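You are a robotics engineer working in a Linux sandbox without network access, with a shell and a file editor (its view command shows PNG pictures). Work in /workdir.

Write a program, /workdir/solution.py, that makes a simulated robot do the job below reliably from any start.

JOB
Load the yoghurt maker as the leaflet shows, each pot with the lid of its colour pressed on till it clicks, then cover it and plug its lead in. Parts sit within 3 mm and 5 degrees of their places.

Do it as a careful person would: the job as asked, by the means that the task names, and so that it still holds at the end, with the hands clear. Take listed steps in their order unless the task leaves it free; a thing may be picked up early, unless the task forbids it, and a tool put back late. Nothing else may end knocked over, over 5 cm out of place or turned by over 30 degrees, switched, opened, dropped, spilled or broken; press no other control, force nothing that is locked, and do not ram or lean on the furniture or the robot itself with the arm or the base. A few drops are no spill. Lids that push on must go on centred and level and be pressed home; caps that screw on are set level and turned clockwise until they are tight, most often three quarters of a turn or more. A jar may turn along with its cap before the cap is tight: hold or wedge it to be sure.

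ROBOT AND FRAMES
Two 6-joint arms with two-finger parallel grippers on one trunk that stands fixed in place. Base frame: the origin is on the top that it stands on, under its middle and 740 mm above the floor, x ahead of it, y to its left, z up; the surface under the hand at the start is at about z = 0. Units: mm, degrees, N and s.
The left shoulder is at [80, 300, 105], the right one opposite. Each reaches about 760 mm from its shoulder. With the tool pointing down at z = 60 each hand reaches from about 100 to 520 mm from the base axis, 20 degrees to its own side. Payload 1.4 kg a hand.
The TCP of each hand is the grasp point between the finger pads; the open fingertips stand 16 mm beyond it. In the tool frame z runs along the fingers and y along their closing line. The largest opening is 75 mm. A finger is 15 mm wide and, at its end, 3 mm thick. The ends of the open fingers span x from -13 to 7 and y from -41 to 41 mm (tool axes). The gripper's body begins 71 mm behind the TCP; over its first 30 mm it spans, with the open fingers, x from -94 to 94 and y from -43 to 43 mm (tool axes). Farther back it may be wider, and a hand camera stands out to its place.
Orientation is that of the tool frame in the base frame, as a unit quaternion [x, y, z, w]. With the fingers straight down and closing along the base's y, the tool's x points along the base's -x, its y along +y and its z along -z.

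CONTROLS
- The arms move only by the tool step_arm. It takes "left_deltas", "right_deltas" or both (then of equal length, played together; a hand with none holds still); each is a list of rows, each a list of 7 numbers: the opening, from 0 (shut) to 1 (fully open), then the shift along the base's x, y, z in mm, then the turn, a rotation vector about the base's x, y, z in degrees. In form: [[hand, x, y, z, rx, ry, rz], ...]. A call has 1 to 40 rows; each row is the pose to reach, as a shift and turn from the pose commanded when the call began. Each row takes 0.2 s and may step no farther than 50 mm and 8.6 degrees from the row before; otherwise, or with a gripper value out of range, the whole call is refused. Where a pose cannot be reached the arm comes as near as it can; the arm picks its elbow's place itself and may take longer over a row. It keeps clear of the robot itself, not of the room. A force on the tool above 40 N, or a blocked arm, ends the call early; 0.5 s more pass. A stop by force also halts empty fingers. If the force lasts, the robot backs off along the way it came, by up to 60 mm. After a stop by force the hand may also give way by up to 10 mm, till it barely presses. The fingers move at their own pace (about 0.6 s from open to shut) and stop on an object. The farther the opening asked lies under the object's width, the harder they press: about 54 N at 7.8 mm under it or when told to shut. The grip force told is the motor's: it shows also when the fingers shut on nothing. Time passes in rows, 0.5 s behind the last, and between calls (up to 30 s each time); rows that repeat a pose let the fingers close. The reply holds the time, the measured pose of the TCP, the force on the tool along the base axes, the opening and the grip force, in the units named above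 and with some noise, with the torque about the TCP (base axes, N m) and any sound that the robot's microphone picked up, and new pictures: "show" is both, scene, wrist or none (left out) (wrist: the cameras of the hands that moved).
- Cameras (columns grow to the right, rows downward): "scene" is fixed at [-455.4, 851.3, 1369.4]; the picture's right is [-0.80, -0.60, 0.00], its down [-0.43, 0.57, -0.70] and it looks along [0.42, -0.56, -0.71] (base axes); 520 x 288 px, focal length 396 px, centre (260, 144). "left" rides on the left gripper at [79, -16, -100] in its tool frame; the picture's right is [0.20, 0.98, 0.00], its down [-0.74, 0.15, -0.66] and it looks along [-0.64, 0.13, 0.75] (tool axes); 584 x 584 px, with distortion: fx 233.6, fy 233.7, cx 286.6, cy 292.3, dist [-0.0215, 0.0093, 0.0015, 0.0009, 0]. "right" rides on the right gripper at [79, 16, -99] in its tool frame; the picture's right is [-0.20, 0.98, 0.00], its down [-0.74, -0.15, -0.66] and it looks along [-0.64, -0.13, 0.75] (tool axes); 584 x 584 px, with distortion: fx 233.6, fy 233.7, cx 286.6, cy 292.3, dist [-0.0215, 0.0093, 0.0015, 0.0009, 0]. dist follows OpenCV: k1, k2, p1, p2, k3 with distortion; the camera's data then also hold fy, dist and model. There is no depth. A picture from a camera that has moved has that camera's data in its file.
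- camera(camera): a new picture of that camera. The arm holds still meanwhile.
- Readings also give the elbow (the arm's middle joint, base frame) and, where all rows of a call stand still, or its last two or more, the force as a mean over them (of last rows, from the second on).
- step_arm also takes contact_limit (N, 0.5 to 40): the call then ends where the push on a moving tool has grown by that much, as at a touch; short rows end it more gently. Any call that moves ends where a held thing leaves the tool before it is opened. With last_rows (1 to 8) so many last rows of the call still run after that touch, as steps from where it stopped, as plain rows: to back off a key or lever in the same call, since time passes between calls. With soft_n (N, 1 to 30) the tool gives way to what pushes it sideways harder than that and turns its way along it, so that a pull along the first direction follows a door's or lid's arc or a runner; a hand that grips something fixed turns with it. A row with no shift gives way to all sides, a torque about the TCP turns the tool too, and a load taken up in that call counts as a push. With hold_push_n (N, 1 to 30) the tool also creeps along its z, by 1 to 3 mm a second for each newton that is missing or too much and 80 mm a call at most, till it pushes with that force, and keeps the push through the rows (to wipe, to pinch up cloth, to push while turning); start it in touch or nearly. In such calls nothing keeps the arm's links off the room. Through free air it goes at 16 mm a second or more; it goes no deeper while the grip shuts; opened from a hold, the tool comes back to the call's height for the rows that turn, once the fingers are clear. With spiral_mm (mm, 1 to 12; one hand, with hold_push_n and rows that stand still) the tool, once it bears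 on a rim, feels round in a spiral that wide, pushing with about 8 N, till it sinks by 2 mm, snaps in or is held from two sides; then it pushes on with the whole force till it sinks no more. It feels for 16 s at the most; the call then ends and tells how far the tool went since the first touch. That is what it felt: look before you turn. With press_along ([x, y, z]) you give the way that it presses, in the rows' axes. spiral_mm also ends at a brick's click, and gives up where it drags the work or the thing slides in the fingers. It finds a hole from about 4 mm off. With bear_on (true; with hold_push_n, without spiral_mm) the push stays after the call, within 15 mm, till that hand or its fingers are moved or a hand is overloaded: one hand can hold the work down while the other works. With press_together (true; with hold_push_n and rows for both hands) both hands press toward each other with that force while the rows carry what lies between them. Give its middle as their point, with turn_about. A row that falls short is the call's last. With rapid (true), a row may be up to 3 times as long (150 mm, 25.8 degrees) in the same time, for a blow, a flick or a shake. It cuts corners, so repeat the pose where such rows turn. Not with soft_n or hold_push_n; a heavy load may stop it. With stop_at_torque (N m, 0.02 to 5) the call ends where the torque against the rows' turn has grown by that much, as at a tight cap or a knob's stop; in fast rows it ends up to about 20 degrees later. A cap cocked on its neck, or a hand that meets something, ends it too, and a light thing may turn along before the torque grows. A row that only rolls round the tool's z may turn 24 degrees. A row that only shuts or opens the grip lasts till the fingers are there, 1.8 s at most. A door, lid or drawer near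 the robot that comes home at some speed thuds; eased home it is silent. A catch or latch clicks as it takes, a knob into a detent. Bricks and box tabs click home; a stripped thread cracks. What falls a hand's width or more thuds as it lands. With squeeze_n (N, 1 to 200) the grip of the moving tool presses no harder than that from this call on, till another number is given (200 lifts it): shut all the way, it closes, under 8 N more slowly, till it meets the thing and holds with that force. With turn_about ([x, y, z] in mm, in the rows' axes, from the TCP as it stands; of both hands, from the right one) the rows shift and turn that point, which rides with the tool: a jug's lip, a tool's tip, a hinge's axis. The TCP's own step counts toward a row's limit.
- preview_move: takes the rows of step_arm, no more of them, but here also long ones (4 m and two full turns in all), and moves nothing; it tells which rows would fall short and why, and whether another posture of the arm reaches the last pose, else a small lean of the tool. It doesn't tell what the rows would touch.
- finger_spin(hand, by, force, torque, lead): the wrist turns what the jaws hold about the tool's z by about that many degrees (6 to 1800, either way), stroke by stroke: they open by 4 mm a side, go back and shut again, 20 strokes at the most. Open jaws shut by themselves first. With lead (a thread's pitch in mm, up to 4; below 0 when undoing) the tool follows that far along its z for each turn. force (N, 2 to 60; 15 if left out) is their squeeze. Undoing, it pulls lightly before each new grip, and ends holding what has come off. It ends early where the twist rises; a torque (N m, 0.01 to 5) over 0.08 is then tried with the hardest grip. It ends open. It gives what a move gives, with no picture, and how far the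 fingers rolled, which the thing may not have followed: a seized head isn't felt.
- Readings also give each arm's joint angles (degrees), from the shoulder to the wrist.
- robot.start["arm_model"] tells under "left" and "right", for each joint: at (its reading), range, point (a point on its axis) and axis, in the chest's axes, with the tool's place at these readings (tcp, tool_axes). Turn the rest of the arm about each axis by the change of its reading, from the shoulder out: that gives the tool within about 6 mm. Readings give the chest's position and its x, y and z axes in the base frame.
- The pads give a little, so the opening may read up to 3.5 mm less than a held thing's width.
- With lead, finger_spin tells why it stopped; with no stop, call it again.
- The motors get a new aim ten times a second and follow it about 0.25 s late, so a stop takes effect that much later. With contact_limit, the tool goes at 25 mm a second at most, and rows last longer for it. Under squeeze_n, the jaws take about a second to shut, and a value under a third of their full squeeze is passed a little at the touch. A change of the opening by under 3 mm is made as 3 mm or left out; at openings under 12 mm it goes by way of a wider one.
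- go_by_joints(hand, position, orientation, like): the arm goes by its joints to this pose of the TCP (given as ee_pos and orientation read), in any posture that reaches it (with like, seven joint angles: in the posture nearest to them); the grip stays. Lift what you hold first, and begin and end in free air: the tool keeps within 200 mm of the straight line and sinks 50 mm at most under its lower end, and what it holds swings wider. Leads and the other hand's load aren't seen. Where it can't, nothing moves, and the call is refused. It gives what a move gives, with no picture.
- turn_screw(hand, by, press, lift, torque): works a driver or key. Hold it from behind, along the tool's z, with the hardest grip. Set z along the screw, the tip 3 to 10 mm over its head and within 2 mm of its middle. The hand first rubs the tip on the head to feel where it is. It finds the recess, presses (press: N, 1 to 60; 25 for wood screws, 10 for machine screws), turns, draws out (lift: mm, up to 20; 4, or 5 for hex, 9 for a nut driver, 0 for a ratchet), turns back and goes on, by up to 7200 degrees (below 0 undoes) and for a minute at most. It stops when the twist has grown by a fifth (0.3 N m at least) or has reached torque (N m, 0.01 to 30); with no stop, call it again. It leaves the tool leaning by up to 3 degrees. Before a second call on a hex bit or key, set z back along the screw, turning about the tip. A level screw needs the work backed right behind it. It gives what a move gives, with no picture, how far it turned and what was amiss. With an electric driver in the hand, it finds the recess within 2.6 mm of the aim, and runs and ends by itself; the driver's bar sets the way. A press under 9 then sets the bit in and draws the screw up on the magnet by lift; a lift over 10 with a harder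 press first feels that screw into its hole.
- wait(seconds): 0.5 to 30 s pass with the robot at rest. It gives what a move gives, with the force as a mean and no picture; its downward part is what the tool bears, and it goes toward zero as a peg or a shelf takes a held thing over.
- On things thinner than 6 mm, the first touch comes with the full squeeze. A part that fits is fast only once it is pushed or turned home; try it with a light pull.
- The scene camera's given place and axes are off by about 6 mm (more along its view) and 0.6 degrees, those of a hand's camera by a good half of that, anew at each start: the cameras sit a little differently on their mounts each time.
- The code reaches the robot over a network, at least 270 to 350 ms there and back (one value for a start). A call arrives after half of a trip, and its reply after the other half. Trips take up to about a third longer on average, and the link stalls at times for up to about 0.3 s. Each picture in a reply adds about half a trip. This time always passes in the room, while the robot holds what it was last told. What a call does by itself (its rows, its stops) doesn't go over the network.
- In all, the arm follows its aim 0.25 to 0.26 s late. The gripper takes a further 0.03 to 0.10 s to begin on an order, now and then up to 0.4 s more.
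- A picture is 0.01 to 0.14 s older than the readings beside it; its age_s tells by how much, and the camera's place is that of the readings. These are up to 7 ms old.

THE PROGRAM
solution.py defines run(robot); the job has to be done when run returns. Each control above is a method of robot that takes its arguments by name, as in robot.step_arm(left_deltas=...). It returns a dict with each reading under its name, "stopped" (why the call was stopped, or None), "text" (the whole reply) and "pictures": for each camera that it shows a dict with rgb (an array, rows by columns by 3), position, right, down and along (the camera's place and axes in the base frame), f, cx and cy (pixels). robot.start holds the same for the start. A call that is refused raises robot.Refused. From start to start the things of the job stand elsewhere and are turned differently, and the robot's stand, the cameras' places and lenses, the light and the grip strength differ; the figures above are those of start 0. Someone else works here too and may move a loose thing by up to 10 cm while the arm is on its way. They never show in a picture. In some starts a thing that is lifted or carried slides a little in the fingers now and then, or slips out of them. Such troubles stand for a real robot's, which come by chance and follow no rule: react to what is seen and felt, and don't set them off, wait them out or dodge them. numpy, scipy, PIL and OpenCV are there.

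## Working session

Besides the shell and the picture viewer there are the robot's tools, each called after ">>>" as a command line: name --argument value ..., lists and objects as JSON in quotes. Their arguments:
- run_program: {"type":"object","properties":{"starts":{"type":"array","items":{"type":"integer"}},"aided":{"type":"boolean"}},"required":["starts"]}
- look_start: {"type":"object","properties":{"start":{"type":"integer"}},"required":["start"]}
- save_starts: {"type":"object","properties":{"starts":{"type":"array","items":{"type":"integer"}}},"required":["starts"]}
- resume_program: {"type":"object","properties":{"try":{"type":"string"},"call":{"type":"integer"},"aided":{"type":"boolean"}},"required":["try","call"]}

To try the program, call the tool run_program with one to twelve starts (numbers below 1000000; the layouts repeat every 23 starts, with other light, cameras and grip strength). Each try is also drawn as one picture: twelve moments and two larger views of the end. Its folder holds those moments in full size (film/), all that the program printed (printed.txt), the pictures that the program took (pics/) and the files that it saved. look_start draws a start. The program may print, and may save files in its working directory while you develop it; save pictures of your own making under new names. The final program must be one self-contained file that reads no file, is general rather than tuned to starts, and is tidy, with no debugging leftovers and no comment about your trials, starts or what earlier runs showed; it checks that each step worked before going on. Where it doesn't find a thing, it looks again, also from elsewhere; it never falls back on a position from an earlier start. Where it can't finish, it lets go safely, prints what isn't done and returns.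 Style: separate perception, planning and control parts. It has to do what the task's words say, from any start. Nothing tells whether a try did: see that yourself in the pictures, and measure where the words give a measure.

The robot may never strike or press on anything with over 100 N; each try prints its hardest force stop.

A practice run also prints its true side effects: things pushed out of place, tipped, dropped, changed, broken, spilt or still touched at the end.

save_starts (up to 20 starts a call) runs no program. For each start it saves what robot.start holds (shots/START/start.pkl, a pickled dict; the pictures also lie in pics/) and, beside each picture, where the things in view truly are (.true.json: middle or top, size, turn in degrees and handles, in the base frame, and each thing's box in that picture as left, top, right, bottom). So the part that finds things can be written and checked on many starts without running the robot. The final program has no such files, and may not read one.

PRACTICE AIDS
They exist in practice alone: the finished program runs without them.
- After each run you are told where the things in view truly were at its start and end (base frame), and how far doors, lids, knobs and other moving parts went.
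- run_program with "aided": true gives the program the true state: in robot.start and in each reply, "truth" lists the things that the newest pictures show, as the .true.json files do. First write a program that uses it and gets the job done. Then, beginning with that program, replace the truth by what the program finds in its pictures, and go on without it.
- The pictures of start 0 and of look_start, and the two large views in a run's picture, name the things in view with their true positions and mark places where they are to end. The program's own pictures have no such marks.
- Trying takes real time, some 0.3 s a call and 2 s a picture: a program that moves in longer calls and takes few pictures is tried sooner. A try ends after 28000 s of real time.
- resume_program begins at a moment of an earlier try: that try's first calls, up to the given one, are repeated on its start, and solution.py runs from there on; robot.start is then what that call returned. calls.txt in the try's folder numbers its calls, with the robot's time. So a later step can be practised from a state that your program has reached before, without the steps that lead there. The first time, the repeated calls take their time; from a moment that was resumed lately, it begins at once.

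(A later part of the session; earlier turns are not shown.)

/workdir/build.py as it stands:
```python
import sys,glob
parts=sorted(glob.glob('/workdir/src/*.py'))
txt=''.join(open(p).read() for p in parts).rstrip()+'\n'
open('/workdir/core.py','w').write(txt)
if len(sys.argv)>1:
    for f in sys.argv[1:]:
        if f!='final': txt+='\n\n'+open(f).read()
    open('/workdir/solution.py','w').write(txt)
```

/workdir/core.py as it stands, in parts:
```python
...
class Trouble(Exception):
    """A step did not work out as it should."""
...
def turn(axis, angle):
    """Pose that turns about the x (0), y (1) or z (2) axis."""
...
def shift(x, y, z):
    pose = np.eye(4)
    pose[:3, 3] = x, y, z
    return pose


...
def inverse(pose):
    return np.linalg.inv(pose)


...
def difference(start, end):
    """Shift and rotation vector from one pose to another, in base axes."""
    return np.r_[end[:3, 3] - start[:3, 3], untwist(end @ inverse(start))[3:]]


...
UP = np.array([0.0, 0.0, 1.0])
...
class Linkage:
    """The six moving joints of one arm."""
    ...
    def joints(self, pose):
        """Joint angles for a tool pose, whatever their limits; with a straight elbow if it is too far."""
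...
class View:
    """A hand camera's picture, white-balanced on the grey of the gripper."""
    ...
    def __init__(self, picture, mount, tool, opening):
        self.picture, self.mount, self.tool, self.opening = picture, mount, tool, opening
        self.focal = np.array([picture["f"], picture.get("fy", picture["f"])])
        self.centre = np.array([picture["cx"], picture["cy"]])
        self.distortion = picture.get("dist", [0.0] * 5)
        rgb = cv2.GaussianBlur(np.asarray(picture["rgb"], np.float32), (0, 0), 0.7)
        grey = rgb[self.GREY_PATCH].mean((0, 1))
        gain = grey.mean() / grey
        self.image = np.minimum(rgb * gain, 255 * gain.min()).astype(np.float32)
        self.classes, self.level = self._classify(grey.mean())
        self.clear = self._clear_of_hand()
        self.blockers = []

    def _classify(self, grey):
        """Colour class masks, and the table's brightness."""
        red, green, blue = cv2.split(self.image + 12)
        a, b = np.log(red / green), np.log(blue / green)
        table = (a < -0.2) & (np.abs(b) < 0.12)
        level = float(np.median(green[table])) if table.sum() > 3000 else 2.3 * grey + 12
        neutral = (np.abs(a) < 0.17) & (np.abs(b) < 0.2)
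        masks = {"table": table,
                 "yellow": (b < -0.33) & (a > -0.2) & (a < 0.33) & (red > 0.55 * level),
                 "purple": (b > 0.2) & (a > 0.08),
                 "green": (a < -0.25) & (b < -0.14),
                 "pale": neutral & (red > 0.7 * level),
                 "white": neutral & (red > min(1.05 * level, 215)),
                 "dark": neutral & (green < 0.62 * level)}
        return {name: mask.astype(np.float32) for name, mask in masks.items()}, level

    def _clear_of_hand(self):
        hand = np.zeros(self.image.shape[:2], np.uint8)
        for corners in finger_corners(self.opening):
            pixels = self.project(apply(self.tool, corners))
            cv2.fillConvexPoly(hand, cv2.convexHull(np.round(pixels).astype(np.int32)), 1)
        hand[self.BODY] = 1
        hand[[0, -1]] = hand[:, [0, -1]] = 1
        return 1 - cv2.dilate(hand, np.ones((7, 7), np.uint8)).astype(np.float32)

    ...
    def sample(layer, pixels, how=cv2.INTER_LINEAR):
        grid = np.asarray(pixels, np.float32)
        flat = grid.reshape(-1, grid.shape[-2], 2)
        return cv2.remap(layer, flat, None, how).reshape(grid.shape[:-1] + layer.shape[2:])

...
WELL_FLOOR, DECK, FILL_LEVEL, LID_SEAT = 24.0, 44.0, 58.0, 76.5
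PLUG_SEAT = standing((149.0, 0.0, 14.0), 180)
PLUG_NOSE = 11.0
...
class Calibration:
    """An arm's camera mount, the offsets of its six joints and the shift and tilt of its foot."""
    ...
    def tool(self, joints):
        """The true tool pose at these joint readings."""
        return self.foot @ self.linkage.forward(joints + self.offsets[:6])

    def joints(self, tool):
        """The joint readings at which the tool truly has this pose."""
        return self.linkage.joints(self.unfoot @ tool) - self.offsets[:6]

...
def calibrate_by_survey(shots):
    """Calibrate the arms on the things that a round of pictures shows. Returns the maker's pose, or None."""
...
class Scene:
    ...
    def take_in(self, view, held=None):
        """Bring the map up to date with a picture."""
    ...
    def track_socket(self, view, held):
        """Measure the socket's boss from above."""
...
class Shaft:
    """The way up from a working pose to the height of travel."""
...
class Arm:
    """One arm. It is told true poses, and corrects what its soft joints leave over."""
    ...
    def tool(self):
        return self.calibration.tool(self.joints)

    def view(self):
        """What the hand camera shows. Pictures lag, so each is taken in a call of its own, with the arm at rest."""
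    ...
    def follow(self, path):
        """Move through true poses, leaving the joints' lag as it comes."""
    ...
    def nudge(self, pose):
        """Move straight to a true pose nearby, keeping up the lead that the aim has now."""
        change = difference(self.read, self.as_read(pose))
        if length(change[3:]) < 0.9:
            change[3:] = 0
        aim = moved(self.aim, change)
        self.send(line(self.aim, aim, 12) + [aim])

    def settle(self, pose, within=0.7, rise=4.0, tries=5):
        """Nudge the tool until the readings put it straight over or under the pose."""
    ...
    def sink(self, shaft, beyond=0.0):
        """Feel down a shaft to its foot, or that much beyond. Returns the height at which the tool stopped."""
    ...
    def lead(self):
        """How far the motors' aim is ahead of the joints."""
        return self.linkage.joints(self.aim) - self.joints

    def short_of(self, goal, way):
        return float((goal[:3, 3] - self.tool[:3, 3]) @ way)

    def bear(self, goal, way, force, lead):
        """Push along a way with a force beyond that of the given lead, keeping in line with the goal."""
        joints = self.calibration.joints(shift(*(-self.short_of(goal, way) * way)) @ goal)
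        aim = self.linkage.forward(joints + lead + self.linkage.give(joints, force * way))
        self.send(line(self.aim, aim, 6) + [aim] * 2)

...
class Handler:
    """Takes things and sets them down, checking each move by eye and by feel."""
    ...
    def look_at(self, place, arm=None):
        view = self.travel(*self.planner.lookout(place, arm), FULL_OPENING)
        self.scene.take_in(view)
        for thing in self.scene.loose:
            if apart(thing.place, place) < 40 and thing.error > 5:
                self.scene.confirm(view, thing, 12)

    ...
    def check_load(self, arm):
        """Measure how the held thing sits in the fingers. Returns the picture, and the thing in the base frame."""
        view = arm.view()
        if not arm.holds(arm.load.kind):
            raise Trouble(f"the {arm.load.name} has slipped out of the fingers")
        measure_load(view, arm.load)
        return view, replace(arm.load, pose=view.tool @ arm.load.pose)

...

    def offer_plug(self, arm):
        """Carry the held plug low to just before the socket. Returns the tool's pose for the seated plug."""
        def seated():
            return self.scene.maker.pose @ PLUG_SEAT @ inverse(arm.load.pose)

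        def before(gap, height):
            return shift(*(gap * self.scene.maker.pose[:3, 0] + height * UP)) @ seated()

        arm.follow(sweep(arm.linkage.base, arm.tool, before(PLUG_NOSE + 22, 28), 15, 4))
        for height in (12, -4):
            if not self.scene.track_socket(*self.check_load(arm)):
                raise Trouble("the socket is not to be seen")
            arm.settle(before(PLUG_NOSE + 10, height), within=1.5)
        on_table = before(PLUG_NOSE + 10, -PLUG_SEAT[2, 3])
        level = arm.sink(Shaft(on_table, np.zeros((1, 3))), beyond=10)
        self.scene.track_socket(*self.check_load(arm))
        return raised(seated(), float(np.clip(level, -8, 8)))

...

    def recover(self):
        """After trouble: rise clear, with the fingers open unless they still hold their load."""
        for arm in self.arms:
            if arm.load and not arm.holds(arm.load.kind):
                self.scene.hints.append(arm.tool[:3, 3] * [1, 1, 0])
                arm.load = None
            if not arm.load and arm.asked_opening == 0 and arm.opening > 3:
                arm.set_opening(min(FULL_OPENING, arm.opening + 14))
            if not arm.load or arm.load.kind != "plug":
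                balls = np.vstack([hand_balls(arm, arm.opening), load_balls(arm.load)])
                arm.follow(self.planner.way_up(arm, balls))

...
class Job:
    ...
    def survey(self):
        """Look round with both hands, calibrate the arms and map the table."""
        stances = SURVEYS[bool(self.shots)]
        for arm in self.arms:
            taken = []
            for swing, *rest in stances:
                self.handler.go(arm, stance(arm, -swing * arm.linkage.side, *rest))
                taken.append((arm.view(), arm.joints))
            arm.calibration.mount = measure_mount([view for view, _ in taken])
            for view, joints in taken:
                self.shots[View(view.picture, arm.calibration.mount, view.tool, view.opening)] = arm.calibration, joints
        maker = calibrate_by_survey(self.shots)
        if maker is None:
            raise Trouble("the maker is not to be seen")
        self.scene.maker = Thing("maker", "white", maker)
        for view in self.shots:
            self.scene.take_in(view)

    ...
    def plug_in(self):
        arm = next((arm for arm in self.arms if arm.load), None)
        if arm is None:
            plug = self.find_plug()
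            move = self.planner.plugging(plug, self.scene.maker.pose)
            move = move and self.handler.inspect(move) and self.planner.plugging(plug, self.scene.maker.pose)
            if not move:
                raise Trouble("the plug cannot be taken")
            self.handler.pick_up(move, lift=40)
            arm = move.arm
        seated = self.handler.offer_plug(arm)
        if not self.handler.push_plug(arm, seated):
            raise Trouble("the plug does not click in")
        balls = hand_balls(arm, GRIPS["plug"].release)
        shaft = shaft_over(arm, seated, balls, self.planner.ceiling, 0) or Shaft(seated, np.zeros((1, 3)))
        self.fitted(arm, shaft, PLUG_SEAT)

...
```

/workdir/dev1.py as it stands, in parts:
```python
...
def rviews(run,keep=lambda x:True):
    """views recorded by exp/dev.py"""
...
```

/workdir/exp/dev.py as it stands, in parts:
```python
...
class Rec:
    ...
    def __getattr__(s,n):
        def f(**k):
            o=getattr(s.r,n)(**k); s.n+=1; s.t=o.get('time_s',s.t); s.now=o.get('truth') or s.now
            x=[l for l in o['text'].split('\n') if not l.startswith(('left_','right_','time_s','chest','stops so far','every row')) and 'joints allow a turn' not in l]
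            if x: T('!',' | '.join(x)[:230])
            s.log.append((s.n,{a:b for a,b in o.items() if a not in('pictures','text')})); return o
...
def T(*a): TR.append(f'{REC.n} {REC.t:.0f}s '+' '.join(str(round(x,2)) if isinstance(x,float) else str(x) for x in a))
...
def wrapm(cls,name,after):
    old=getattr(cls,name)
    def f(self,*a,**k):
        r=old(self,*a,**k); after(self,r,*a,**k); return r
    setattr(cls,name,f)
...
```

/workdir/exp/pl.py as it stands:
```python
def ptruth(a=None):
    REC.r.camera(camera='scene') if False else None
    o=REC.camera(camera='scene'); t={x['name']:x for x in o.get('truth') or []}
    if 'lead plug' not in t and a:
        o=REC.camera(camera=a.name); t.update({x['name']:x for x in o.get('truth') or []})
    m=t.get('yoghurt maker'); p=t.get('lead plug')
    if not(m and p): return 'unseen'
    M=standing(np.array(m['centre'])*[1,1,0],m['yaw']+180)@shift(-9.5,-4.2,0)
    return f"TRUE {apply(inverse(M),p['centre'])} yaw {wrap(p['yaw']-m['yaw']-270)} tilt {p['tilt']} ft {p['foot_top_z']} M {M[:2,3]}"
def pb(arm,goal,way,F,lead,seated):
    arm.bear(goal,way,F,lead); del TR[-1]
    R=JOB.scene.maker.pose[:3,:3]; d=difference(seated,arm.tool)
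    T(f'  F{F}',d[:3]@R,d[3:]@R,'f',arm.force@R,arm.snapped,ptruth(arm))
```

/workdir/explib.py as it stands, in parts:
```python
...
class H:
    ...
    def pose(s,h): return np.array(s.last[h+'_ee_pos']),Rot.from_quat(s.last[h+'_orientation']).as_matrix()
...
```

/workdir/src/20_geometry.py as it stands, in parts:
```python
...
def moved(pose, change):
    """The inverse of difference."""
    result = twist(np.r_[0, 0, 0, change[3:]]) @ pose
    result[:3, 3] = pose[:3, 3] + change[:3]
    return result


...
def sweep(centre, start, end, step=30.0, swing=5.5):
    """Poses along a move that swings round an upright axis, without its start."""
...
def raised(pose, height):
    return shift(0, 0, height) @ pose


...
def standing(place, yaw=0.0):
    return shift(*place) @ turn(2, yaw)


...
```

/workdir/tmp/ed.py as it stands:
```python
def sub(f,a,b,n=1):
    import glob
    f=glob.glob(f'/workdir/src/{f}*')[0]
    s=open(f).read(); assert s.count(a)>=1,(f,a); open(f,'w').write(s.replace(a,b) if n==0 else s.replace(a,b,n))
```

```bash
cd /workdir; W=190 ./trc 029_start7 627 830 | grep -v drift | awk '{$2="";print}'
```

```text
627  STEP 17 plug_in () cpu2
629  confirm plug True [455.5 352.7 -2.8] 0.85/40 None
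631  confirm plug True [456. 353.1 -0.7] 0.98/46 None
636  sink 0.46 off [-0.3 -0.1] F [-0.3 -0.2 2.8]
640  load [1.4 0. 9.8] pitch 6.08 lean 1.89 [456.5 351.6 35.7] 0.94/15 0.94/15 w 19.0 None
642  load [1.4 0.1 9.8] pitch 6.6 lean 3.19 [511.9 299. 42.5] 0.94/15 0.94/15 w 19.0 ([520., 303., 41.]), 86)
642  socket True [476.9 262. 0.6] 1.00/35 1.00/35
645  load [1.5 0.1 9.8] pitch 6.97 lean 0.65 [503.2 288. 27.2] 0.94/15 0.94/15 w 19.0 ([512., 293., 26.]), 89)
645  socket True [477.1 261.4 0.6] 0.87/27 0.87/27
651  sink 0.05 off [-1.2 -3.7] F [4.2 1. 7. ]
652  load [1.5 0.1 9.8] pitch 6.97 lean 1.68 [501.9 283.3 0.6] 0.19/3 0.33/4 w 19.0 ([510., 288., 0.]), 90)
652  socket False [477.1 261.4 0.6] 0.00/0 0.06/1
659  ! taken
659  TRY 0 0 [11.3 2.4 -3.8] TRUE [161.5 4.9 17. ] yaw 0.0 tilt 89 ft [8.0, 26.0] M [392.3 170.3]
661  ! taken
661  F1 [10.7 0.4 -1.7] [ 0.1 0.3 -0.4] f [ 1.4 1. -1.9] False TRUE [160.8 2.8 19. ] yaw 0.0 tilt 89 ft [11.0, 28.0] M [392.3 170.3]
663  ! taken
663  F3 [ 8.1 -1.3 1.1] [-0.2 0.5 -0.5] f [ 1.9 0.4 -0.8] False TRUE [160.1 0.7 22. ] yaw 0.0 tilt 89 ft [14.0, 31.0] M [392.3 170.3]
665  ! taken
665  F6 [ 6.3 -1.3 2.4] [-0.3 0.3 -0.7] f [6.7 0.6 1.7] False TRUE [158.7 0.7 24. ] yaw 0.0 tilt 88 ft [15.0, 33.0] M [392.3 170.3]
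667  ! taken
667  F9 [ 5. -1.8 2.2] [ 0.1 -0. -0.9] f [ 6.2 4.4 -1.9] False TRUE [159.4 1.4 24. ] yaw 0.0 tilt 88 ft [15.0, 33.0] M [392.3 170.3]
669  ! taken
669  F12 [ 3.4 -2.1 2.4] [ 0.2 -0.3 -1.1] f [11.9 4.1 0.1] False TRUE [158.7 0.7 24. ] yaw 0.0 tilt 87 ft [15.0, 33.0] M [392.3 170.3]
671  ! taken
671  F15 [-0.8 -2. 2.3] [ 0.1 -0. -1.4] f [16.9 0.1 3.5] False TRUE [155.2 1.4 24. ] yaw -1.0 tilt 88 ft [15.0, 33.0] M [392.3 170.3]
673  ! taken
673  F0 [ 4.4 -1.1 2.6] [-0.2 -1.3 -0.4] f [ 4.5 -1.1 3.4] False TRUE [155.2 1.4 24. ] yaw 0.0 tilt 87 ft [15.0, 34.0] M [392.3 170.3]
680  ! taken
680  TRY 0 3 [9.7 1.4 2.2] TRUE [156.6 1.4 23. ] yaw -1.0 tilt 90 ft [15.0, 31.0] M [392.3 170.3]
682  ! taken
682  F1 [28.8 -9. 2.5] [-1.6 -4.8 -0.5] f [ 2.8 -1.8 0.6] False TRUE [179.2 -7.1 23. ] yaw 0.0 tilt 84 ft [12.0, 34.0] M [392.3 170.3]
684  ! taken
684  F3 [43. -7.8 5. ] [-1.7 -4.7 0.5] f [-4.2 2.3 0. ] False TRUE [191.9 -7.1 27. ] yaw 1.0 tilt 84 ft [16.0, 38.0] M [392.3 170.3]
686  ! taken
686  F6 [46.5 -5.8 4.4] [-1.4 -2.3 0.2] f [0.4 0.4 0.5] False TRUE [194.8 -5.7 26. ] yaw 0.0 tilt 86 ft [16.0, 36.0] M [392.3 170.3]
688  ! taken
688  F9 [37.8 -3.7 4.8] [-0.9 0.6 -0.2] f [-3. 2.2 -0.6] False TRUE [186.3 -2.9 26. ] yaw 0.0 tilt 89 ft [18.0, 35.0] M [392.3 170.3]
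690  ! taken
690  F12 [19. -2.6 2.2] [-0. 3.3 -1.1] f [ 3. -3. -1.2] False TRUE [169.3 -0. 23. ] yaw -1.0 tilt 92 ft [14.0, 32.0] M [392.3 170.3]
692  ! taken
692  F15 [ 6.6 -2.2 2.3] [ 0.7 2.3 -1.8] f [ 7.3 -0.5 -0.8] False TRUE [158.7 0.7 23. ] yaw -1.0 tilt 90 ft [15.0, 31.0] M [392.3 170.3]
694  ! taken
694  F0 [28.9 -9.9 3.5] [-1.6 -5.3 -0.1] f [ 1.5 -1.6 -0.9] False TRUE [178.5 -7.8 24. ] yaw 0.0 tilt 84 ft [13.0, 36.0] M [392.3 170.3]
697  ! taken
697  TRY 0 -3 [13.8 0.2 -2.4] TRUE [162.2 1.4 20. ] yaw 0.0 tilt 89 ft [11.0, 28.0] M [392.3 170.3]
699  ! taken
699  F1 [11.5 0.1 -3.6] [ 0.1 0.7 -0. ] f [ 2.4 -1. 1. ] False TRUE [160.8 1.4 18. ] yaw 0.0 tilt 89 ft [10.0, 26.0] M [392.3 170.3]
701  ! taken
701  F3 [ 8.9 -0.3 -5.4] [ 0.3 0.9 -0.3] f [ 6.4 -2.5 0.1] False TRUE [160.8 1.4 16. ] yaw 0.0 tilt 89 ft [7.0, 24.0] M [392.3 170.3]
703  ! taken
703  F6 [ 7.5 -1.1 -5. ] [ 0.2 0.3 -0.5] f [ 4.6 3.2 -2.5] False TRUE [160.8 1.4 16. ] yaw 0.0 tilt 88 ft [8.0, 25.0] M [392.3 170.3]
705  ! taken
705  F9 [ 6.3 -1.7 -4.9] [ 0.2 0.3 -0.6] f [11.5 1. -0.6] False TRUE [160.8 1.4 17. ] yaw 0.0 tilt 88 ft [8.0, 25.0] M [392.3 170.3]
707  ! taken
707  F12 [ 5.4 -2.2 -4.9] [ 0.4 -0. -0.7] f [10.1 3.6 -2.6] False TRUE [160.8 1.4 17. ] yaw 0.0 tilt 88 ft [8.0, 26.0] M [392.3 170.3]
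709  ! taken
709  F15 [ 4.3 -2.6 -4.7] [ 0.6 -0.2 -0.8] f [16. 2.8 1.7] False TRUE [160.8 1.4 17. ] yaw 0.0 tilt 87 ft [8.0, 26.0] M [392.3 170.3]
711  ! taken
711  F0 [ 9.7 -1.6 -3.6] [-0. -1. -0.] f [-0.4 1.4 -0.6] False TRUE [160.8 -0. 18. ] yaw 0.0 tilt 87 ft [9.0, 27.0] M [392.3 170.3]
717  ! taken
717  TRY -2.5 0 [14. -2.5 -0. ] TRUE [162.2 -2.9 22. ] yaw 0.0 tilt 89 ft [13.0, 30.0] M [392.3 170.3]
719  ! taken
719  F1 [12.2 -3.1 0.5] [ 0.1 0.5 -0.5] f [-0. -0. -0.7] False TRUE [160.8 -1.5 22. ] yaw 0.0 tilt 89 ft [14.0, 30.0] M [392.3 170.3]
721  ! taken
721  F3 [ 8.9 -2.4 -0. ] [ 0.3 0.9 -0.7] f [ 4.1 -1.6 3.7] False TRUE [159.4 -0. 22. ] yaw 0.0 tilt 89 ft [13.0, 30.0] M [392.3 170.3]
723  ! taken
723  F6 [ 6.5 -1.6 1.6] [ 0.8 0.6 -1. ] f [2.5 4.9 0.4] False TRUE [158.7 0.7 24. ] yaw 0.0 tilt 89 ft [15.0, 32.0] M [392.3 170.3]
725  ! taken
725  F9 [ 4.5 -1.7 1.6] [ 1.1 0.2 -1.2] f [11. -0.9 4.9] False TRUE [158.7 0.7 24. ] yaw -1.0 tilt 88 ft [15.0, 33.0] M [392.3 170.3]
727  ! taken
727  F12 [ 1.4 -1.5 1.9] [ 1.5 0.3 -1.5] f [10.2 0.7 2.5] False TRUE [155.2 1.4 24. ] yaw -1.0 tilt 88 ft [15.0, 33.0] M [392.3 170.3]
729  ! taken
729  F15 [-0.7 -2.4 2. ] [ 1.4 -0. -1.8] f [17.5 2.6 4.5] False TRUE [155.2 1.4 24. ] yaw -1.0 tilt 88 ft [15.0, 33.0] M [392.3 170.3]
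731  ! taken
731  F0 [ 4.7 -1.4 2. ] [ 1. -1.1 -1.2] f [-0.8 2.8 0.8] False TRUE [155.2 1.4 24. ] yaw -1.0 tilt 87 ft [15.0, 34.0] M [392.3 170.3]
738  ! taken
739  ! taken
739  TRY 2.5 0 [30.4 1.8 -0. ] unseen
741  ! taken
742  ! taken
742  F1 [31.2 3.3 -0.1] [ 0.2 -0.6 0.4] f [-2.8 3.2 -0.7] False unseen
744  ! taken
745  ! taken
745  F3 [25.4 4.7 -0.5] [ 0.6 1.1 -0.1] f [-2.7 2.3 -1.4] False unseen
747  ! taken
748  ! taken
748  F6 [10.6 5.6 -2.3] [ 1.3 3.6 -0.9] f [ 2.4 -0.7 -0.7] False unseen
750  ! taken
750  F9 [ 7.1 5.1 -1.2] [ 1.5 0.6 -1.2] f [10. -0.8 2. ] False TRUE [160.1 7.7 20. ] yaw -1.0 tilt 89 ft [11.0, 29.0] M [392.3 170.3]
752  ! taken
752  F12 [ 5.7 4.1 -1.1] [ 1.7 -0.3 -1.5] f [14. 1. 2.7] False TRUE [160.1 7.7 21. ] yaw -1.0 tilt 88 ft [11.0, 30.0] M [392.3 170.3]
754  ! taken
754  F15 [ 4.7 3.5 -0.7] [ 1.7 -0.4 -1.8] f [16. 1.3 -0.2] False TRUE [160.8 7. 21. ] yaw -1.0 tilt 87 ft [11.0, 30.0] M [392.3 170.3]
756  ! taken
756  F0 [10.9 3.9 -1.1] [ 1.1 -1.2 -0.6] f [ 1.7 -2. -0.2] False TRUE [160.8 5.6 20. ] yaw 0.0 tilt 88 ft [11.0, 29.0] M [392.3 170.3]
761  ! taken
762  ! taken
762  TRY 0 7 [14.1 0.1 6.7] unseen
764  ! taken
765  ! taken
765  F1 [11.2 -0.2 7.7] [ 0.1 0.5 -0.1] f [-1.5 2.8 -0.7] False unseen
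767  ! taken
768  ! taken
768  F3 [8.8 0.1 5.2] [ 0.3 0.6 -0.1] f [ 6.4 -1.6 0.4] False unseen
770  ! taken
770  F6 [ 5.4 -0.7 3.3] [ 0.5 0.4 -0.5] f [ 8.8 -1. -2. ] False TRUE [158. 1.4 24. ] yaw 0.0 tilt 89 ft [15.0, 32.0] M [392.3 170.3]
772  ! taken
772  F9 [ 4.3 -1. 3.4] [ 0.5 -0.2 -0.4] f [ 8.7 2.5 -3.6] False TRUE [158. 1.4 24. ] yaw 0.0 tilt 88 ft [15.0, 33.0] M [392.3 170.3]
774  ! taken
774  F12 [ 1.1 -1.6 3.4] [ 0.9 0. -0.7] f [11.2 1.1 -5.3] False TRUE [155.9 2.1 24. ] yaw 0.0 tilt 88 ft [15.0, 33.0] M [392.3 170.3]
776  ! taken
776  F15 [-1. -1.7 3. ] [ 0.9 -0.2 -0.8] f [12.2 4.9 -5.7] False TRUE [155.2 1.4 24. ] yaw 0.0 tilt 87 ft [15.0, 34.0] M [392.3 170.3]
778  ! taken
778  F0 [ 4.3 -0.9 3.6] [ 0.4 -1.2 -0.4] f [ 3.5 -1.2 -4.2] False TRUE [155.2 1.4 24. ] yaw 0.0 tilt 87 ft [15.0, 34.0] M [392.3 170.3]
785  ! taken
786  ! taken
786  TRY -1.5 1.5 [15.1 -1.1 2.6] unseen
788  ! taken
789  ! taken
789  F1 [ 30.4 -14.3 3.3] [-3. -3.7 0.1] f [-2.1 2.4 0.5] False unseen
791  ! taken
792  ! taken
792  F3 [ 38.9 -12.7 3.4] [-2.8 -2.8 0.8] f [-0. 0.7 -0.4] False unseen
794  ! taken
795  ! taken
795  F6 [ 35.4 -10.7 3.2] [-2.5 -0.5 0.4] f [-2.8 1.6 -0.4] False unseen
797  ! taken
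798  ! taken
798  F9 [21.6 -9.2 1.3] [-1.6 2.2 -0.2] f [ 1.7 -2. 0.3] False unseen
800  ! taken
801  ! taken
801  F12 [ 8.5 -8.9 1.7] [-1.2 2.6 -1.1] f [ 6.2 -1.2 -0. ] False unseen
803  ! taken
804  ! taken
804  F15 [ 5.8 -10. 2.5] [-1. -0.2 -0.8] f [12.9 0.4 1.9] False unseen
806  ! taken
806  F18 [ 4.6 -10.6 2.4] [-1.1 -0.8 -0.9] f [15.2 0.2 2.2] False TRUE [160.8 -7.1 24. ] yaw 0.0 tilt 87 ft [14.0, 34.0] M [392.3 170.3]
808  ! taken
808  F21 [ 3.6 -11.4 2.5] [-0.9 -1.3 -0.9] f [18.8 1.6 3.6] False TRUE [160.1 -7.8 24. ] yaw 0.0 tilt 86 ft [14.0, 34.0] M [392.3 170.3]
810  ! taken
810  F24 [ 2.3 -12.5 2.8] [-0.9 -1.3 -1.2] f [16.8 6. -3.4] False TRUE [160.8 -8.5 25. ] yaw 0.0 tilt 86 ft [15.0, 35.0] M [392.3 170.3]
812  ! taken
812  F27 [ 1.4 -13.1 3.2] [-0.8 -1.5 -1.3] f [23.9 2.3 2.1] False TRUE [160.8 -8.5 25. ] yaw 0.0 tilt 86 ft [15.0, 35.0] M [392.3 170.3]
814  ! taken
815  ! taken
815  F0 [ 17.7 -15.4 4.1] [-3. -3.8 0.5] f [ 1. -1.6 -0. ] False unseen
815  TROUBLE plug_in the plug does not click in
819  load [1.4 0. 9.8] pitch 7.09 lean 1.03 [454. 351.9 30.4] 0.88/14 0.88/14 w 19.0 None
825  sink 0.67 off [ 0.1 -0.1] F [0.8 0.2 5.6]
```

```bash
cd /workdir && sed -i "s/^    REC.r.camera.*$//" exp/pl.py && sed -i "s/if x: T('!'/if x and x!=['taken']: T('!'/" exp/dev.py && cat > exp/pl1.py <<'E'
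def push_plug(self,arm,seated):
    M=self.scene.maker.pose; way, side = -M[:3, 0], M[:3, 1]
    arm.snapped=False
    def tipped(goal,pitch,yaw):
        nose=M@shift(130,0,23.5)
        return nose@turn(1,pitch)@turn(2,yaw)@inverse(nose)@goal
    goal = shift(*(-1.5 * side + 2 * UP)) @ seated
    start = shift(*(-(PLUG_NOSE + 3) * way)) @ goal
    arm.nudge(start); arm.settle(start, within=0.6, rise=1.2); lead=arm.lead()
    T('TRY',difference(seated,arm.tool)[:3]@M[:3,:3],ptruth(arm))
    for F in (1,3)+tuple(range(6,34,3)):
        if not arm.snapped: pb(arm,tipped(goal,1+.13*F,.08*F),way,F,lead,seated)
    for p,y in ((0,0),(3,0),(-3,0),(0,3),(0,-3),(0,0)):
        if not arm.snapped: pb(arm,tipped(goal,1+.13*27+p,.08*27+y),way,27,lead,seated)
    pb(arm,goal,way,0,lead,seated)
    return arm.snapped
Handler.push_plug=push_plug
Job.TRIES=1
E
EXTRA="exp/pl.py exp/pl1.py" ./mk 028_start7 17 18
```

```text
627 1413s STEP 17 plug_in () cpu184
```

>>> resume_program --try "028_start7" --call 627 --aided true

```text
start 7: the program ran to its end; ended at 1555 s after 95 calls; force stops 0; side effects: none; picture: runs/030_start7/film.png
truly, at the start (base frame, mm): yoghurt maker middle [396.0, 180.0, 26.0], turned -135.0 degrees; plain yoghurt pot middle [318.0, -160.0, 32.0], turned -103.0 degrees; damson yoghurt pot middle [184.0, 212.0, 32.0], turned 165.0 degrees; quince yoghurt pot middle [221.0, 94.0, 32.0], turned -159.0 degrees; damson yoghurt pot middle [86.0, -82.0, 32.0], turned -55.0 degrees; damson yoghurt pot middle [195.0, -1.0, 32.0], turned -28.0 degrees; quince yoghurt pot middle [304.0, -29.0, 32.0], turned -100.0 degrees; clear cover middle [752.0, 298.0, 42.0], turned -136.0 degrees; white pot lid middle [540.0, 694.0, 8.0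], turned -22.0 degrees; purple pot lid middle [593.0, 391.0, 8.0], turned 68.0 degrees; yellow pot lid middle [318.0, 345.0, 8.0], turned -51.0 degrees; purple pot lid middle [651.0, 505.0, 8.0], turned 123.0 degrees; yellow pot lid middle [390.0, -78.0, 8.0], turned -95.0 degrees; purple pot lid middle [592.0, 104.0, 8.0], turned -11.0 degrees; yellow pot lid middle [471.0, 499.0, 8.0], turned 29.0 degrees; lead plug middle [464.0, 356.0, 8.0], turned 45.0 degrees
truly, at the end (base frame, mm): yoghurt maker middle [396.0, 180.0, 26.0], turned -135.0 degrees; plain yoghurt pot middle [393.0, 172.0, 56.0], turned -64.0 degrees; damson yoghurt pot middle [462.0, 153.0, 56.0], turned -176.0 degrees; quince yoghurt pot middle [443.0, 223.0, 56.0], turned -102.0 degrees; damson yoghurt pot middle [341.0, 122.0, 56.0], turned 74.0 degrees; quince yoghurt pot middle [410.0, 103.0, 56.0], turned -163.0 degrees; damson yoghurt pot middle [373.0, 243.0, 56.0], turned -2.0 degrees; quince yoghurt pot middle [322.0, 191.0, 56.0], turned -83.0 degrees; clear cover middle [391.0, 172.0, 86.0], turned -157.0 degrees; white pot lid middle [393.0, 172.0, 84.0], turned -98.0 degrees; purple pot lid middle [373.0, 243.0, 84.0], turned 32.0 degrees; yellow pot lid middle [443.0, 223.0, 84.0], turned -72.0 degrees; purple pot lid middle [462.0, 153.0, 84.0], turned 82.0 degrees; yellow pot lid middle [410.0, 103.0, 84.0], turned -90.0 degrees; purple pot lid middle [341.0, 122.0, 84.0], turned -10.0 degrees; yellow pot lid middle [322.0, 191.0, 84.0], turned -35.0 degrees
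706 plug_in () the plug does not click in
Could not plug the lead in: the plug does not click in.
Not done: plug the lead in.
calls 722 time 1555.1 cpu 5
```

```bash
cd /workdir; W=190 ./trc 030_start7 645 830 | grep -v drift | awk '{$2="";print}'
```

```text
649  load [0.1 0.2 9.9] pitch 6.02 lean 0.4 [502.5 287.7 26.3] 0.89/16 0.89/16 w 19.2 ([511., 293., 24.]), 89)
649  socket True [478.2 261.7 0.6] 0.84/27 0.84/27
655  sink -0.35 off [-1.7 -2.7] F [3.8 0.9 9.4]
656  load [0.1 0.2 9.9] pitch 6.02 lean 1.07 [502.6 284.8 0.2] 0.12/2 0.25/4 w 19.0 ([511., 289., 0.]), 90)
656  socket False [478.2 261.7 0.6] 0.08/2 0.08/2
663  TRY [15.2 -3.1 6. ] TRUE [166.5 -1.5 27. ] yaw 0.0 tilt 89 ft [19.0, 36.0] M [392.3 170.3]
665  F1 [11. -1.5 1.8] [0.3 1.7 0.4] f [-2.6 2.8 0.1] False TRUE [160.8 -1.5 23. ] yaw 0.0 tilt 91 ft [15.0, 32.0] M [392.3 170.3]
667  F3 [ 7.7 -1.7 -1.1] [0.2 1.7 0.3] f [ 5.7 -1.2 -0.7] False TRUE [160.8 -0. 19. ] yaw 0.0 tilt 90 ft [11.0, 28.0] M [392.3 170.3]
669  F6 [ 6.6 -2.5 -0.9] [0.2 1.7 0.3] f [ 5.1 4. -2.4] False TRUE [160.8 -0. 20. ] yaw 1.0 tilt 90 ft [12.0, 28.0] M [392.3 170.3]
671  F9 [ 5.5 -3.2 0.1] [0.1 1.8 0.4] f [ 6.6 3.8 -2.4] False TRUE [160.8 -1.5 21. ] yaw 1.0 tilt 90 ft [13.0, 29.0] M [392.3 170.3]
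673  F12 [ 4.2 -3.8 0.3] [0.3 1.9 0.7] f [14.4 1.3 0.4] False TRUE [160.8 -1.5 21. ] yaw 1.0 tilt 90 ft [13.0, 29.0] M [392.3 170.3]
676  F15 [ 3.2 -4. 0.2] [0.5 2.1 0.8] f [14.5 4.9 -1.3] False unseen
678  F18 [ 2.4 -4.3 0.3] [0.7 2.4 0.9] f [21.6 1.4 3.2] False TRUE [160.8 -1.5 21. ] yaw 2.0 tilt 90 ft [13.0, 29.0] M [392.3 170.3]
681  F21 [ 1.2 -4.7 0. ] [0.7 2.5 1.1] f [16.9 6. -2.6] False unseen
683  F24 [ 0.2 -5.1 0. ] [0.9 2.8 1.2] f [22.8 5.3 0.2] False TRUE [160.1 -0.7 21. ] yaw 2.0 tilt 90 ft [13.0, 29.0] M [392.3 170.3]
685  F27 [-1.1 -5.3 0. ] [1.2 2.8 1.7] f [29.1 3.5 2.3] False TRUE [160.1 -0.7 21. ] yaw 3.0 tilt 90 ft [13.0, 29.0] M [392.3 170.3]
687  F30 [-2.3 -5.6 -0.1] [1.3 3. 1.7] f [29.9 5.6 1.4] False TRUE [160.1 -0.7 21. ] yaw 3.0 tilt 90 ft [13.0, 29.0] M [392.3 170.3]
688  ! left hand : row 1 (row 1: joint 4 at its end (1 is at the shoulder); short by 4.0 mm and 1.0 degrees)
689  F33 [-3.4 -4.4 -1.4] [1.5 3.1 1.7] f [33.4 2.9 4.8] False TRUE [160.1 -0.7 21. ] yaw 3.0 tilt 90 ft [13.0, 30.0] M [392.3 170.3]
691  F27 [-1.6 -4.2 -1. ] [0.6 2. 2.2] f [28. 2.3 5.4] False TRUE [160.1 -0.7 22. ] yaw 3.0 tilt 89 ft [13.0, 30.0] M [392.3 170.3]
693  F27 [ 0.4 -3.8 -1.2] [1.4 4. 2.6] f [21.6 3.8 2.3] False TRUE [160.1 -0.7 21. ] yaw 3.0 tilt 91 ft [12.0, 29.0] M [392.3 170.3]
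695  F27 [-1.2 -5.4 0.5] [ 0.4 -0.1 1.6] f [28.1 3.1 5.5] False TRUE [160.1 -0.7 22. ] yaw 3.0 tilt 87 ft [13.0, 32.0] M [392.3 170.3]
698  F27 [-0.1 -3.2 -0.1] [1.7 1.4 4.1] f [21. 4.1 1.9] False unseen
701  F27 [-0.2 -5.3 -0.2] [1.2 1.9 0.5] f [22.5 3.6 1.6] False unseen
704  F27 [-0.3 -4.8 -0.3] [1.1 1.8 1.4] f [26.5 2.2 5.4] False unseen
706  F0 [ 8.9 -3.7 -5.2] [-0.9 -2.7 0.8] f [ 2.5 -2.8 1.3] False TRUE [160.8 -1.5 16. ] yaw 1.0 tilt 86 ft [6.0, 26.0] M [392.3 170.3]
706  TROUBLE plug_in the plug does not click in
710  load [ 0.3 0.1 10.1] pitch 6.28 lean 4.39 [460.4 355.8 24.6] 0.88/15 0.88/15 w 19.0 ([468., 360., 25.]), 84)
716  sink 0.72 off [-0.3 0.4] F [ 0.4 -0.3 5.3]
```

```bash
cd /workdir
cat > tmp/e1.py <<'E'
from ed import sub
import re
# --- memory
sub('30','''        return {name: mask.astype(np.float32) for name, mask in masks.items()}, level''','''        return masks, level''')
sub('30','''        return 1 - cv2.dilate(hand, np.ones((7, 7), np.uint8)).astype(np.float32)''','''        return cv2.dilate(hand, np.ones((7, 7), np.uint8)) == 0''')
sub('30','''        grid = np.asarray(pixels, np.float32)
        flat''','''        if layer.dtype == bool:
            return View.sample(layer.view(np.uint8) * 255, pixels) / np.float32(255)
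        grid = np.asarray(pixels, np.float32)
        flat''')
sub('30','''        self.clear = self._clear_of_hand()
        self.blockers = []
''','''        self.remount(mount)
        self.blockers = []
''')
sub('30','''    def _clear_of_hand(self):
        hand =''','''    def remount(self, mount):
        """Set the camera's place on the hand, and with it the part of the picture that the hand leaves clear."""
        self.mount = mount
        hand =''')
sub('30','''        return cv2.dilate(hand, np.ones((7, 7), np.uint8)) == 0''','''        self.clear = cv2.dilate(hand, np.ones((7, 7), np.uint8)) == 0''')
sub('30','''        self.picture, self.mount, self.tool, self.opening = picture, mount, tool, opening''','''        self.picture, self.tool, self.opening = picture, tool, opening''')
sub('80','''                self.shots[View(view.picture, arm.calibration.mount, view.tool, view.opening)] = arm.calibration, joints''','''                view.remount(arm.calibration.mount)
                self.shots[view] = arm.calibration, joints''')
sub('80','''            self.scene.take_in(view)

    def search''','''            self.scene.take_in(view)
        self.shots.clear()

    def search''')
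E
PYTHONPATH=tmp python3 tmp/e1.py; cat > tmp/m1.py <<'E'
from dev1 import *
import resource
V,log=pickle.load(open('runs/028_start7/views.pkl','rb')); 
r=lambda:resource.getrusage(0).ru_maxrss//1024
print(r()); R=rviews('028_start7',keep=lambda x:x['n']<=24); print(len(R),r())
cal={h:Calibration(Linkage(h)) for h in('left','right')}
shots={v:(cal[v.arm],cal[v.arm].linkage.joints(v.tool)) for v in R.values()}
t=time.time(); m=calibrate_by_survey(shots); print(m[:3,3],time.time()-t,r())
E
./py tmp/m1.py
```

```text
118
12 249
[381.27 170.44   0.  ] 18.660263538360596 249
```

```bash
cd /workdir && cat > tmp/e2.py <<'E'
from ed import sub
import re,glob
f=glob.glob('/workdir/src/75*')[0]; s=open(f).read()
a=s.index('    def offer_plug'); b=s.index('    def recover')
s=s[:a]+'''    def offer_plug(self, arm, aside):
        """Carry the held plug to just before and over the socket. Returns the tool's pose for the seated plug."""
        def before(gap, height):    # with the nose a little up, for it droops under a push
            return self.scene.maker.pose @ shift(gap, aside, height) @ PLUG_SEAT @ turn(1, -2.5) @ inverse(arm.load.pose)

        arm.follow(sweep(arm.linkage.base, arm.tool, before(PLUG_NOSE + 22, 26), 15, 4))
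        for gap, height in ((10, 14), (4, 10)):
            if not self.scene.track_socket(*self.check_load(arm)):
                raise Trouble("the socket is not to be seen")
            arm.settle(before(PLUG_NOSE + gap, height), within=1.2)
        arm.sink(Shaft(before(PLUG_NOSE + 3, 3.5), np.zeros((1, 3))))
        return before(0, 0)

    def push_plug(self, arm, seated):
        """Slide the plug's nose down into the socket's mouth and push it in till it snaps. False if it does not."""
        way, lead, goal = -self.scene.maker.pose[:3, 0], arm.lead(), raised(seated, 3.5)

        def push(force, rock=(0, 0, 0)):
            """Bear on the plug, giving way to the socket in height and keeping it straight."""
            nonlocal goal
            if not arm.snapped:
                askew = difference(arm.tool, seated)[3:]
                goal = moved(goal, np.r_[0, 0, np.clip(arm.force[2] / 6, -1, 1), 0.5 * askew])
                arm.bear(moved(goal, np.r_[0, 0, 0, self.scene.maker.pose[:3, :3] @ rock]), way, force, lead)

        arm.snapped, depths = False, []
        for force in (1, 3, 6):
            arm.bear(goal, way, force, lead)
            depths.append(-arm.short_of(seated, way))
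        for _ in range(10):
            if arm.force[2] > arm.TOUCH + 1 or arm.tool[2, 3] < seated[2, 3] - 3 or -arm.short_of(seated, way) > depths[2] + 2:
                break
            goal = raised(goal, -1.5)
            arm.bear(goal, way, 6, lead)
        with suppress(Trouble):     # the snap may come with a stop by force
            for force in range(9, 25, 3):
                push(force)
            if -arm.short_of(seated, way) > depths[1] + 10:     # the nose is in, not on the face
                for force in (27, 30, 33):
                    push(force)
                for rock in ((0, 3, 0), (0, -3, 0), (0, 0, 3), (0, 0, -3)):
                    push(15)
                    push(30, rock)
        for force in range(0, -25, -4):
            arm.bear(goal, way, force, lead)
            if arm.snapped or arm.short_of(seated, way) > PLUG_NOSE + 2:
                break
        return arm.snapped

'''+s[b:]
open(f,'w').write(s)
sub('40','standing((149.0, 0.0, 14.0), 180)','standing((149.0, 0.0, 16.0), 180)')
sub('80','''        seated = self.handler.offer_plug(arm)
        if not self.handler.push_plug(arm, seated):
            raise Trouble("the plug does not click in")
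''','''        for aside in (0, -2.5, 2.5, -5, 5):
            seated = self.handler.offer_plug(arm, aside)
            if self.handler.push_plug(arm, seated):
                break
        else:
            raise Trouble("the plug does not click in")
''')
E
PYTHONPATH=tmp python3 tmp/e2.py; cat > exp/pl1.py <<'E'
_b=Arm.bear; SEAT=[None]
def bear2(arm,goal,way,F,lead):
    _b(arm,goal,way,F,lead); del TR[-1]
    R=JOB.scene.maker.pose[:3,:3]; d=difference(SEAT[0],arm.tool)
    T(f'  F{F}',d[:3]@R,d[3:]@R,'f',arm.force@R,arm.snapped,ptruth(arm))
Arm.bear=bear2
wrapm(Handler,'offer_plug',lambda s,r,*a:SEAT.__setitem__(0,r))
Job.TRIES=1
E
EXTRA="exp/pl.py exp/pl1.py" ./mk 028_start7 17 18; sed -n 40,95p src/20_geometry.py
```

```text
627 1413s STEP 17 plug_in () cpu184
def difference(start, end):
    """Shift and rotation vector from one pose to another, in base axes."""
    return np.r_[end[:3, 3] - start[:3, 3], untwist(end @ inverse(start))[3:]]


def moved(pose, change):
    """The inverse of difference."""
    result = twist(np.r_[0, 0, 0, change[3:]]) @ pose
    result[:3, 3] = pose[:3, 3] + change[:3]
    return result


def line(start, end, step=25.0, swing=4.5):
    """Poses along a straight move, without its start."""
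    change = difference(start, end)
    count = max(1, math.ceil(length(change[:3]) / step), math.ceil(length(change[3:]) / swing))
    return [moved(start, change * (index + 1) / count) for index in range(count)]


def sweep(centre, start, end, step=30.0, swing=5.5):
    """Poses along a move that swings round an upright axis, without its start."""
    first, last = bearing(start[:3, 3] - centre), bearing(end[:3, 3] - centre)
    local = inverse(standing(centre, first)) @ start
    change = difference(local, inverse(standing(centre, last)) @ end)
    travel = length(change[:3]) + math.radians(abs(last - first)) * length(local[:2, 3])
    count = max(1, math.ceil(travel / step), math.ceil((length(change[3:]) + abs(last - first)) / swing))
    return [standing(centre, first + (last - first) * part) @ moved(local, change * part)
            for part in np.arange(1, count + 1) / count]


def raised(pose, height):
    return shift(0, 0, height) @ pose


def length(vector):
    return float(np.linalg.norm(vector))


def apart(one, other):
    """Level distance between two places."""
    return math.hypot(one[0] - other[0], one[1] - other[1])


def bearing(vector):
    return math.degrees(math.atan2(vector[1], vector[0]))


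def unit(angle):
    """Level unit vector(s) of a bearing."""
    a = np.radians(angle)
    return np.stack([np.cos(a), np.sin(a), np.zeros_like(a)], -1)


def wrap(angle, period=360.0):
    return (angle + period / 2) % period - period / 2
```

>>> resume_program --try "028_start7" --call 627 --aided true

```text
start 7: the program ran to its end; ended at 1733 s after 255 calls; force stops 0; side effects: none; picture: runs/031_start7/film.png
truly, at the start (base frame, mm): yoghurt maker middle [396.0, 180.0, 26.0], turned -135.0 degrees; plain yoghurt pot middle [318.0, -160.0, 32.0], turned -103.0 degrees; damson yoghurt pot middle [184.0, 212.0, 32.0], turned 165.0 degrees; quince yoghurt pot middle [221.0, 94.0, 32.0], turned -159.0 degrees; damson yoghurt pot middle [86.0, -82.0, 32.0], turned -55.0 degrees; damson yoghurt pot middle [195.0, -1.0, 32.0], turned -28.0 degrees; quince yoghurt pot middle [304.0, -29.0, 32.0], turned -100.0 degrees; clear cover middle [752.0, 298.0, 42.0], turned -136.0 degrees; white pot lid middle [540.0, 694.0, 8.0], turned -22.0 degrees; purple pot lid middle [593.0, 391.0, 8.0], turned 68.0 degrees; yellow pot lid middle [318.0, 345.0, 8.0], turned -51.0 degrees; purple pot lid middle [651.0, 505.0, 8.0], turned 123.0 degrees; yellow pot lid middle [390.0, -78.0, 8.0], turned -95.0 degrees; purple pot lid middle [592.0, 104.0, 8.0], turned -11.0 degrees; yellow pot lid middle [471.0, 499.0, 8.0], turned 29.0 degrees; lead plug middle [464.0, 356.0, 8.0], turned 45.0 degrees
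truly, at the end (base frame, mm): yoghurt maker middle [396.0, 180.0, 26.0], turned -135.0 degrees; plain yoghurt pot middle [393.0, 172.0, 56.0], turned -64.0 degrees; quince yoghurt pot middle [442.0, 223.0, 56.0], turned -102.0 degrees; damson yoghurt pot middle [341.0, 122.0, 56.0], turned 74.0 degrees; quince yoghurt pot middle [410.0, 103.0, 56.0], turned -163.0 degrees; damson yoghurt pot middle [373.0, 243.0, 56.0], turned -2.0 degrees; quince yoghurt pot middle [322.0, 191.0, 56.0], turned -83.0 degrees; clear cover middle [393.0, 173.0, 86.0], turned -157.0 degrees; white pot lid middle [393.0, 172.0, 84.0], turned -98.0 degrees; purple pot lid middle [373.0, 243.0, 84.0], turned 32.0 degrees; yellow pot lid middle [442.0, 223.0, 84.0], turned -72.0 degrees; purple pot lid middle [462.0, 153.0, 84.0], turned 82.0 degrees; yellow pot lid middle [410.0, 103.0, 84.0], turned -90.0 degrees; purple pot lid middle [341.0, 122.0, 84.0], turned -9.0 degrees; yellow pot lid middle [322.0, 191.0, 84.0], turned -35.0 degrees; lead plug middle [463.0, 357.0, 8.0], turned 45.0 degrees
869 plug_in () the plug does not click in
Could not plug the lead in: the plug does not click in.
Not done: plug the lead in.
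calls 882 time 1732.4 cpu 9
```

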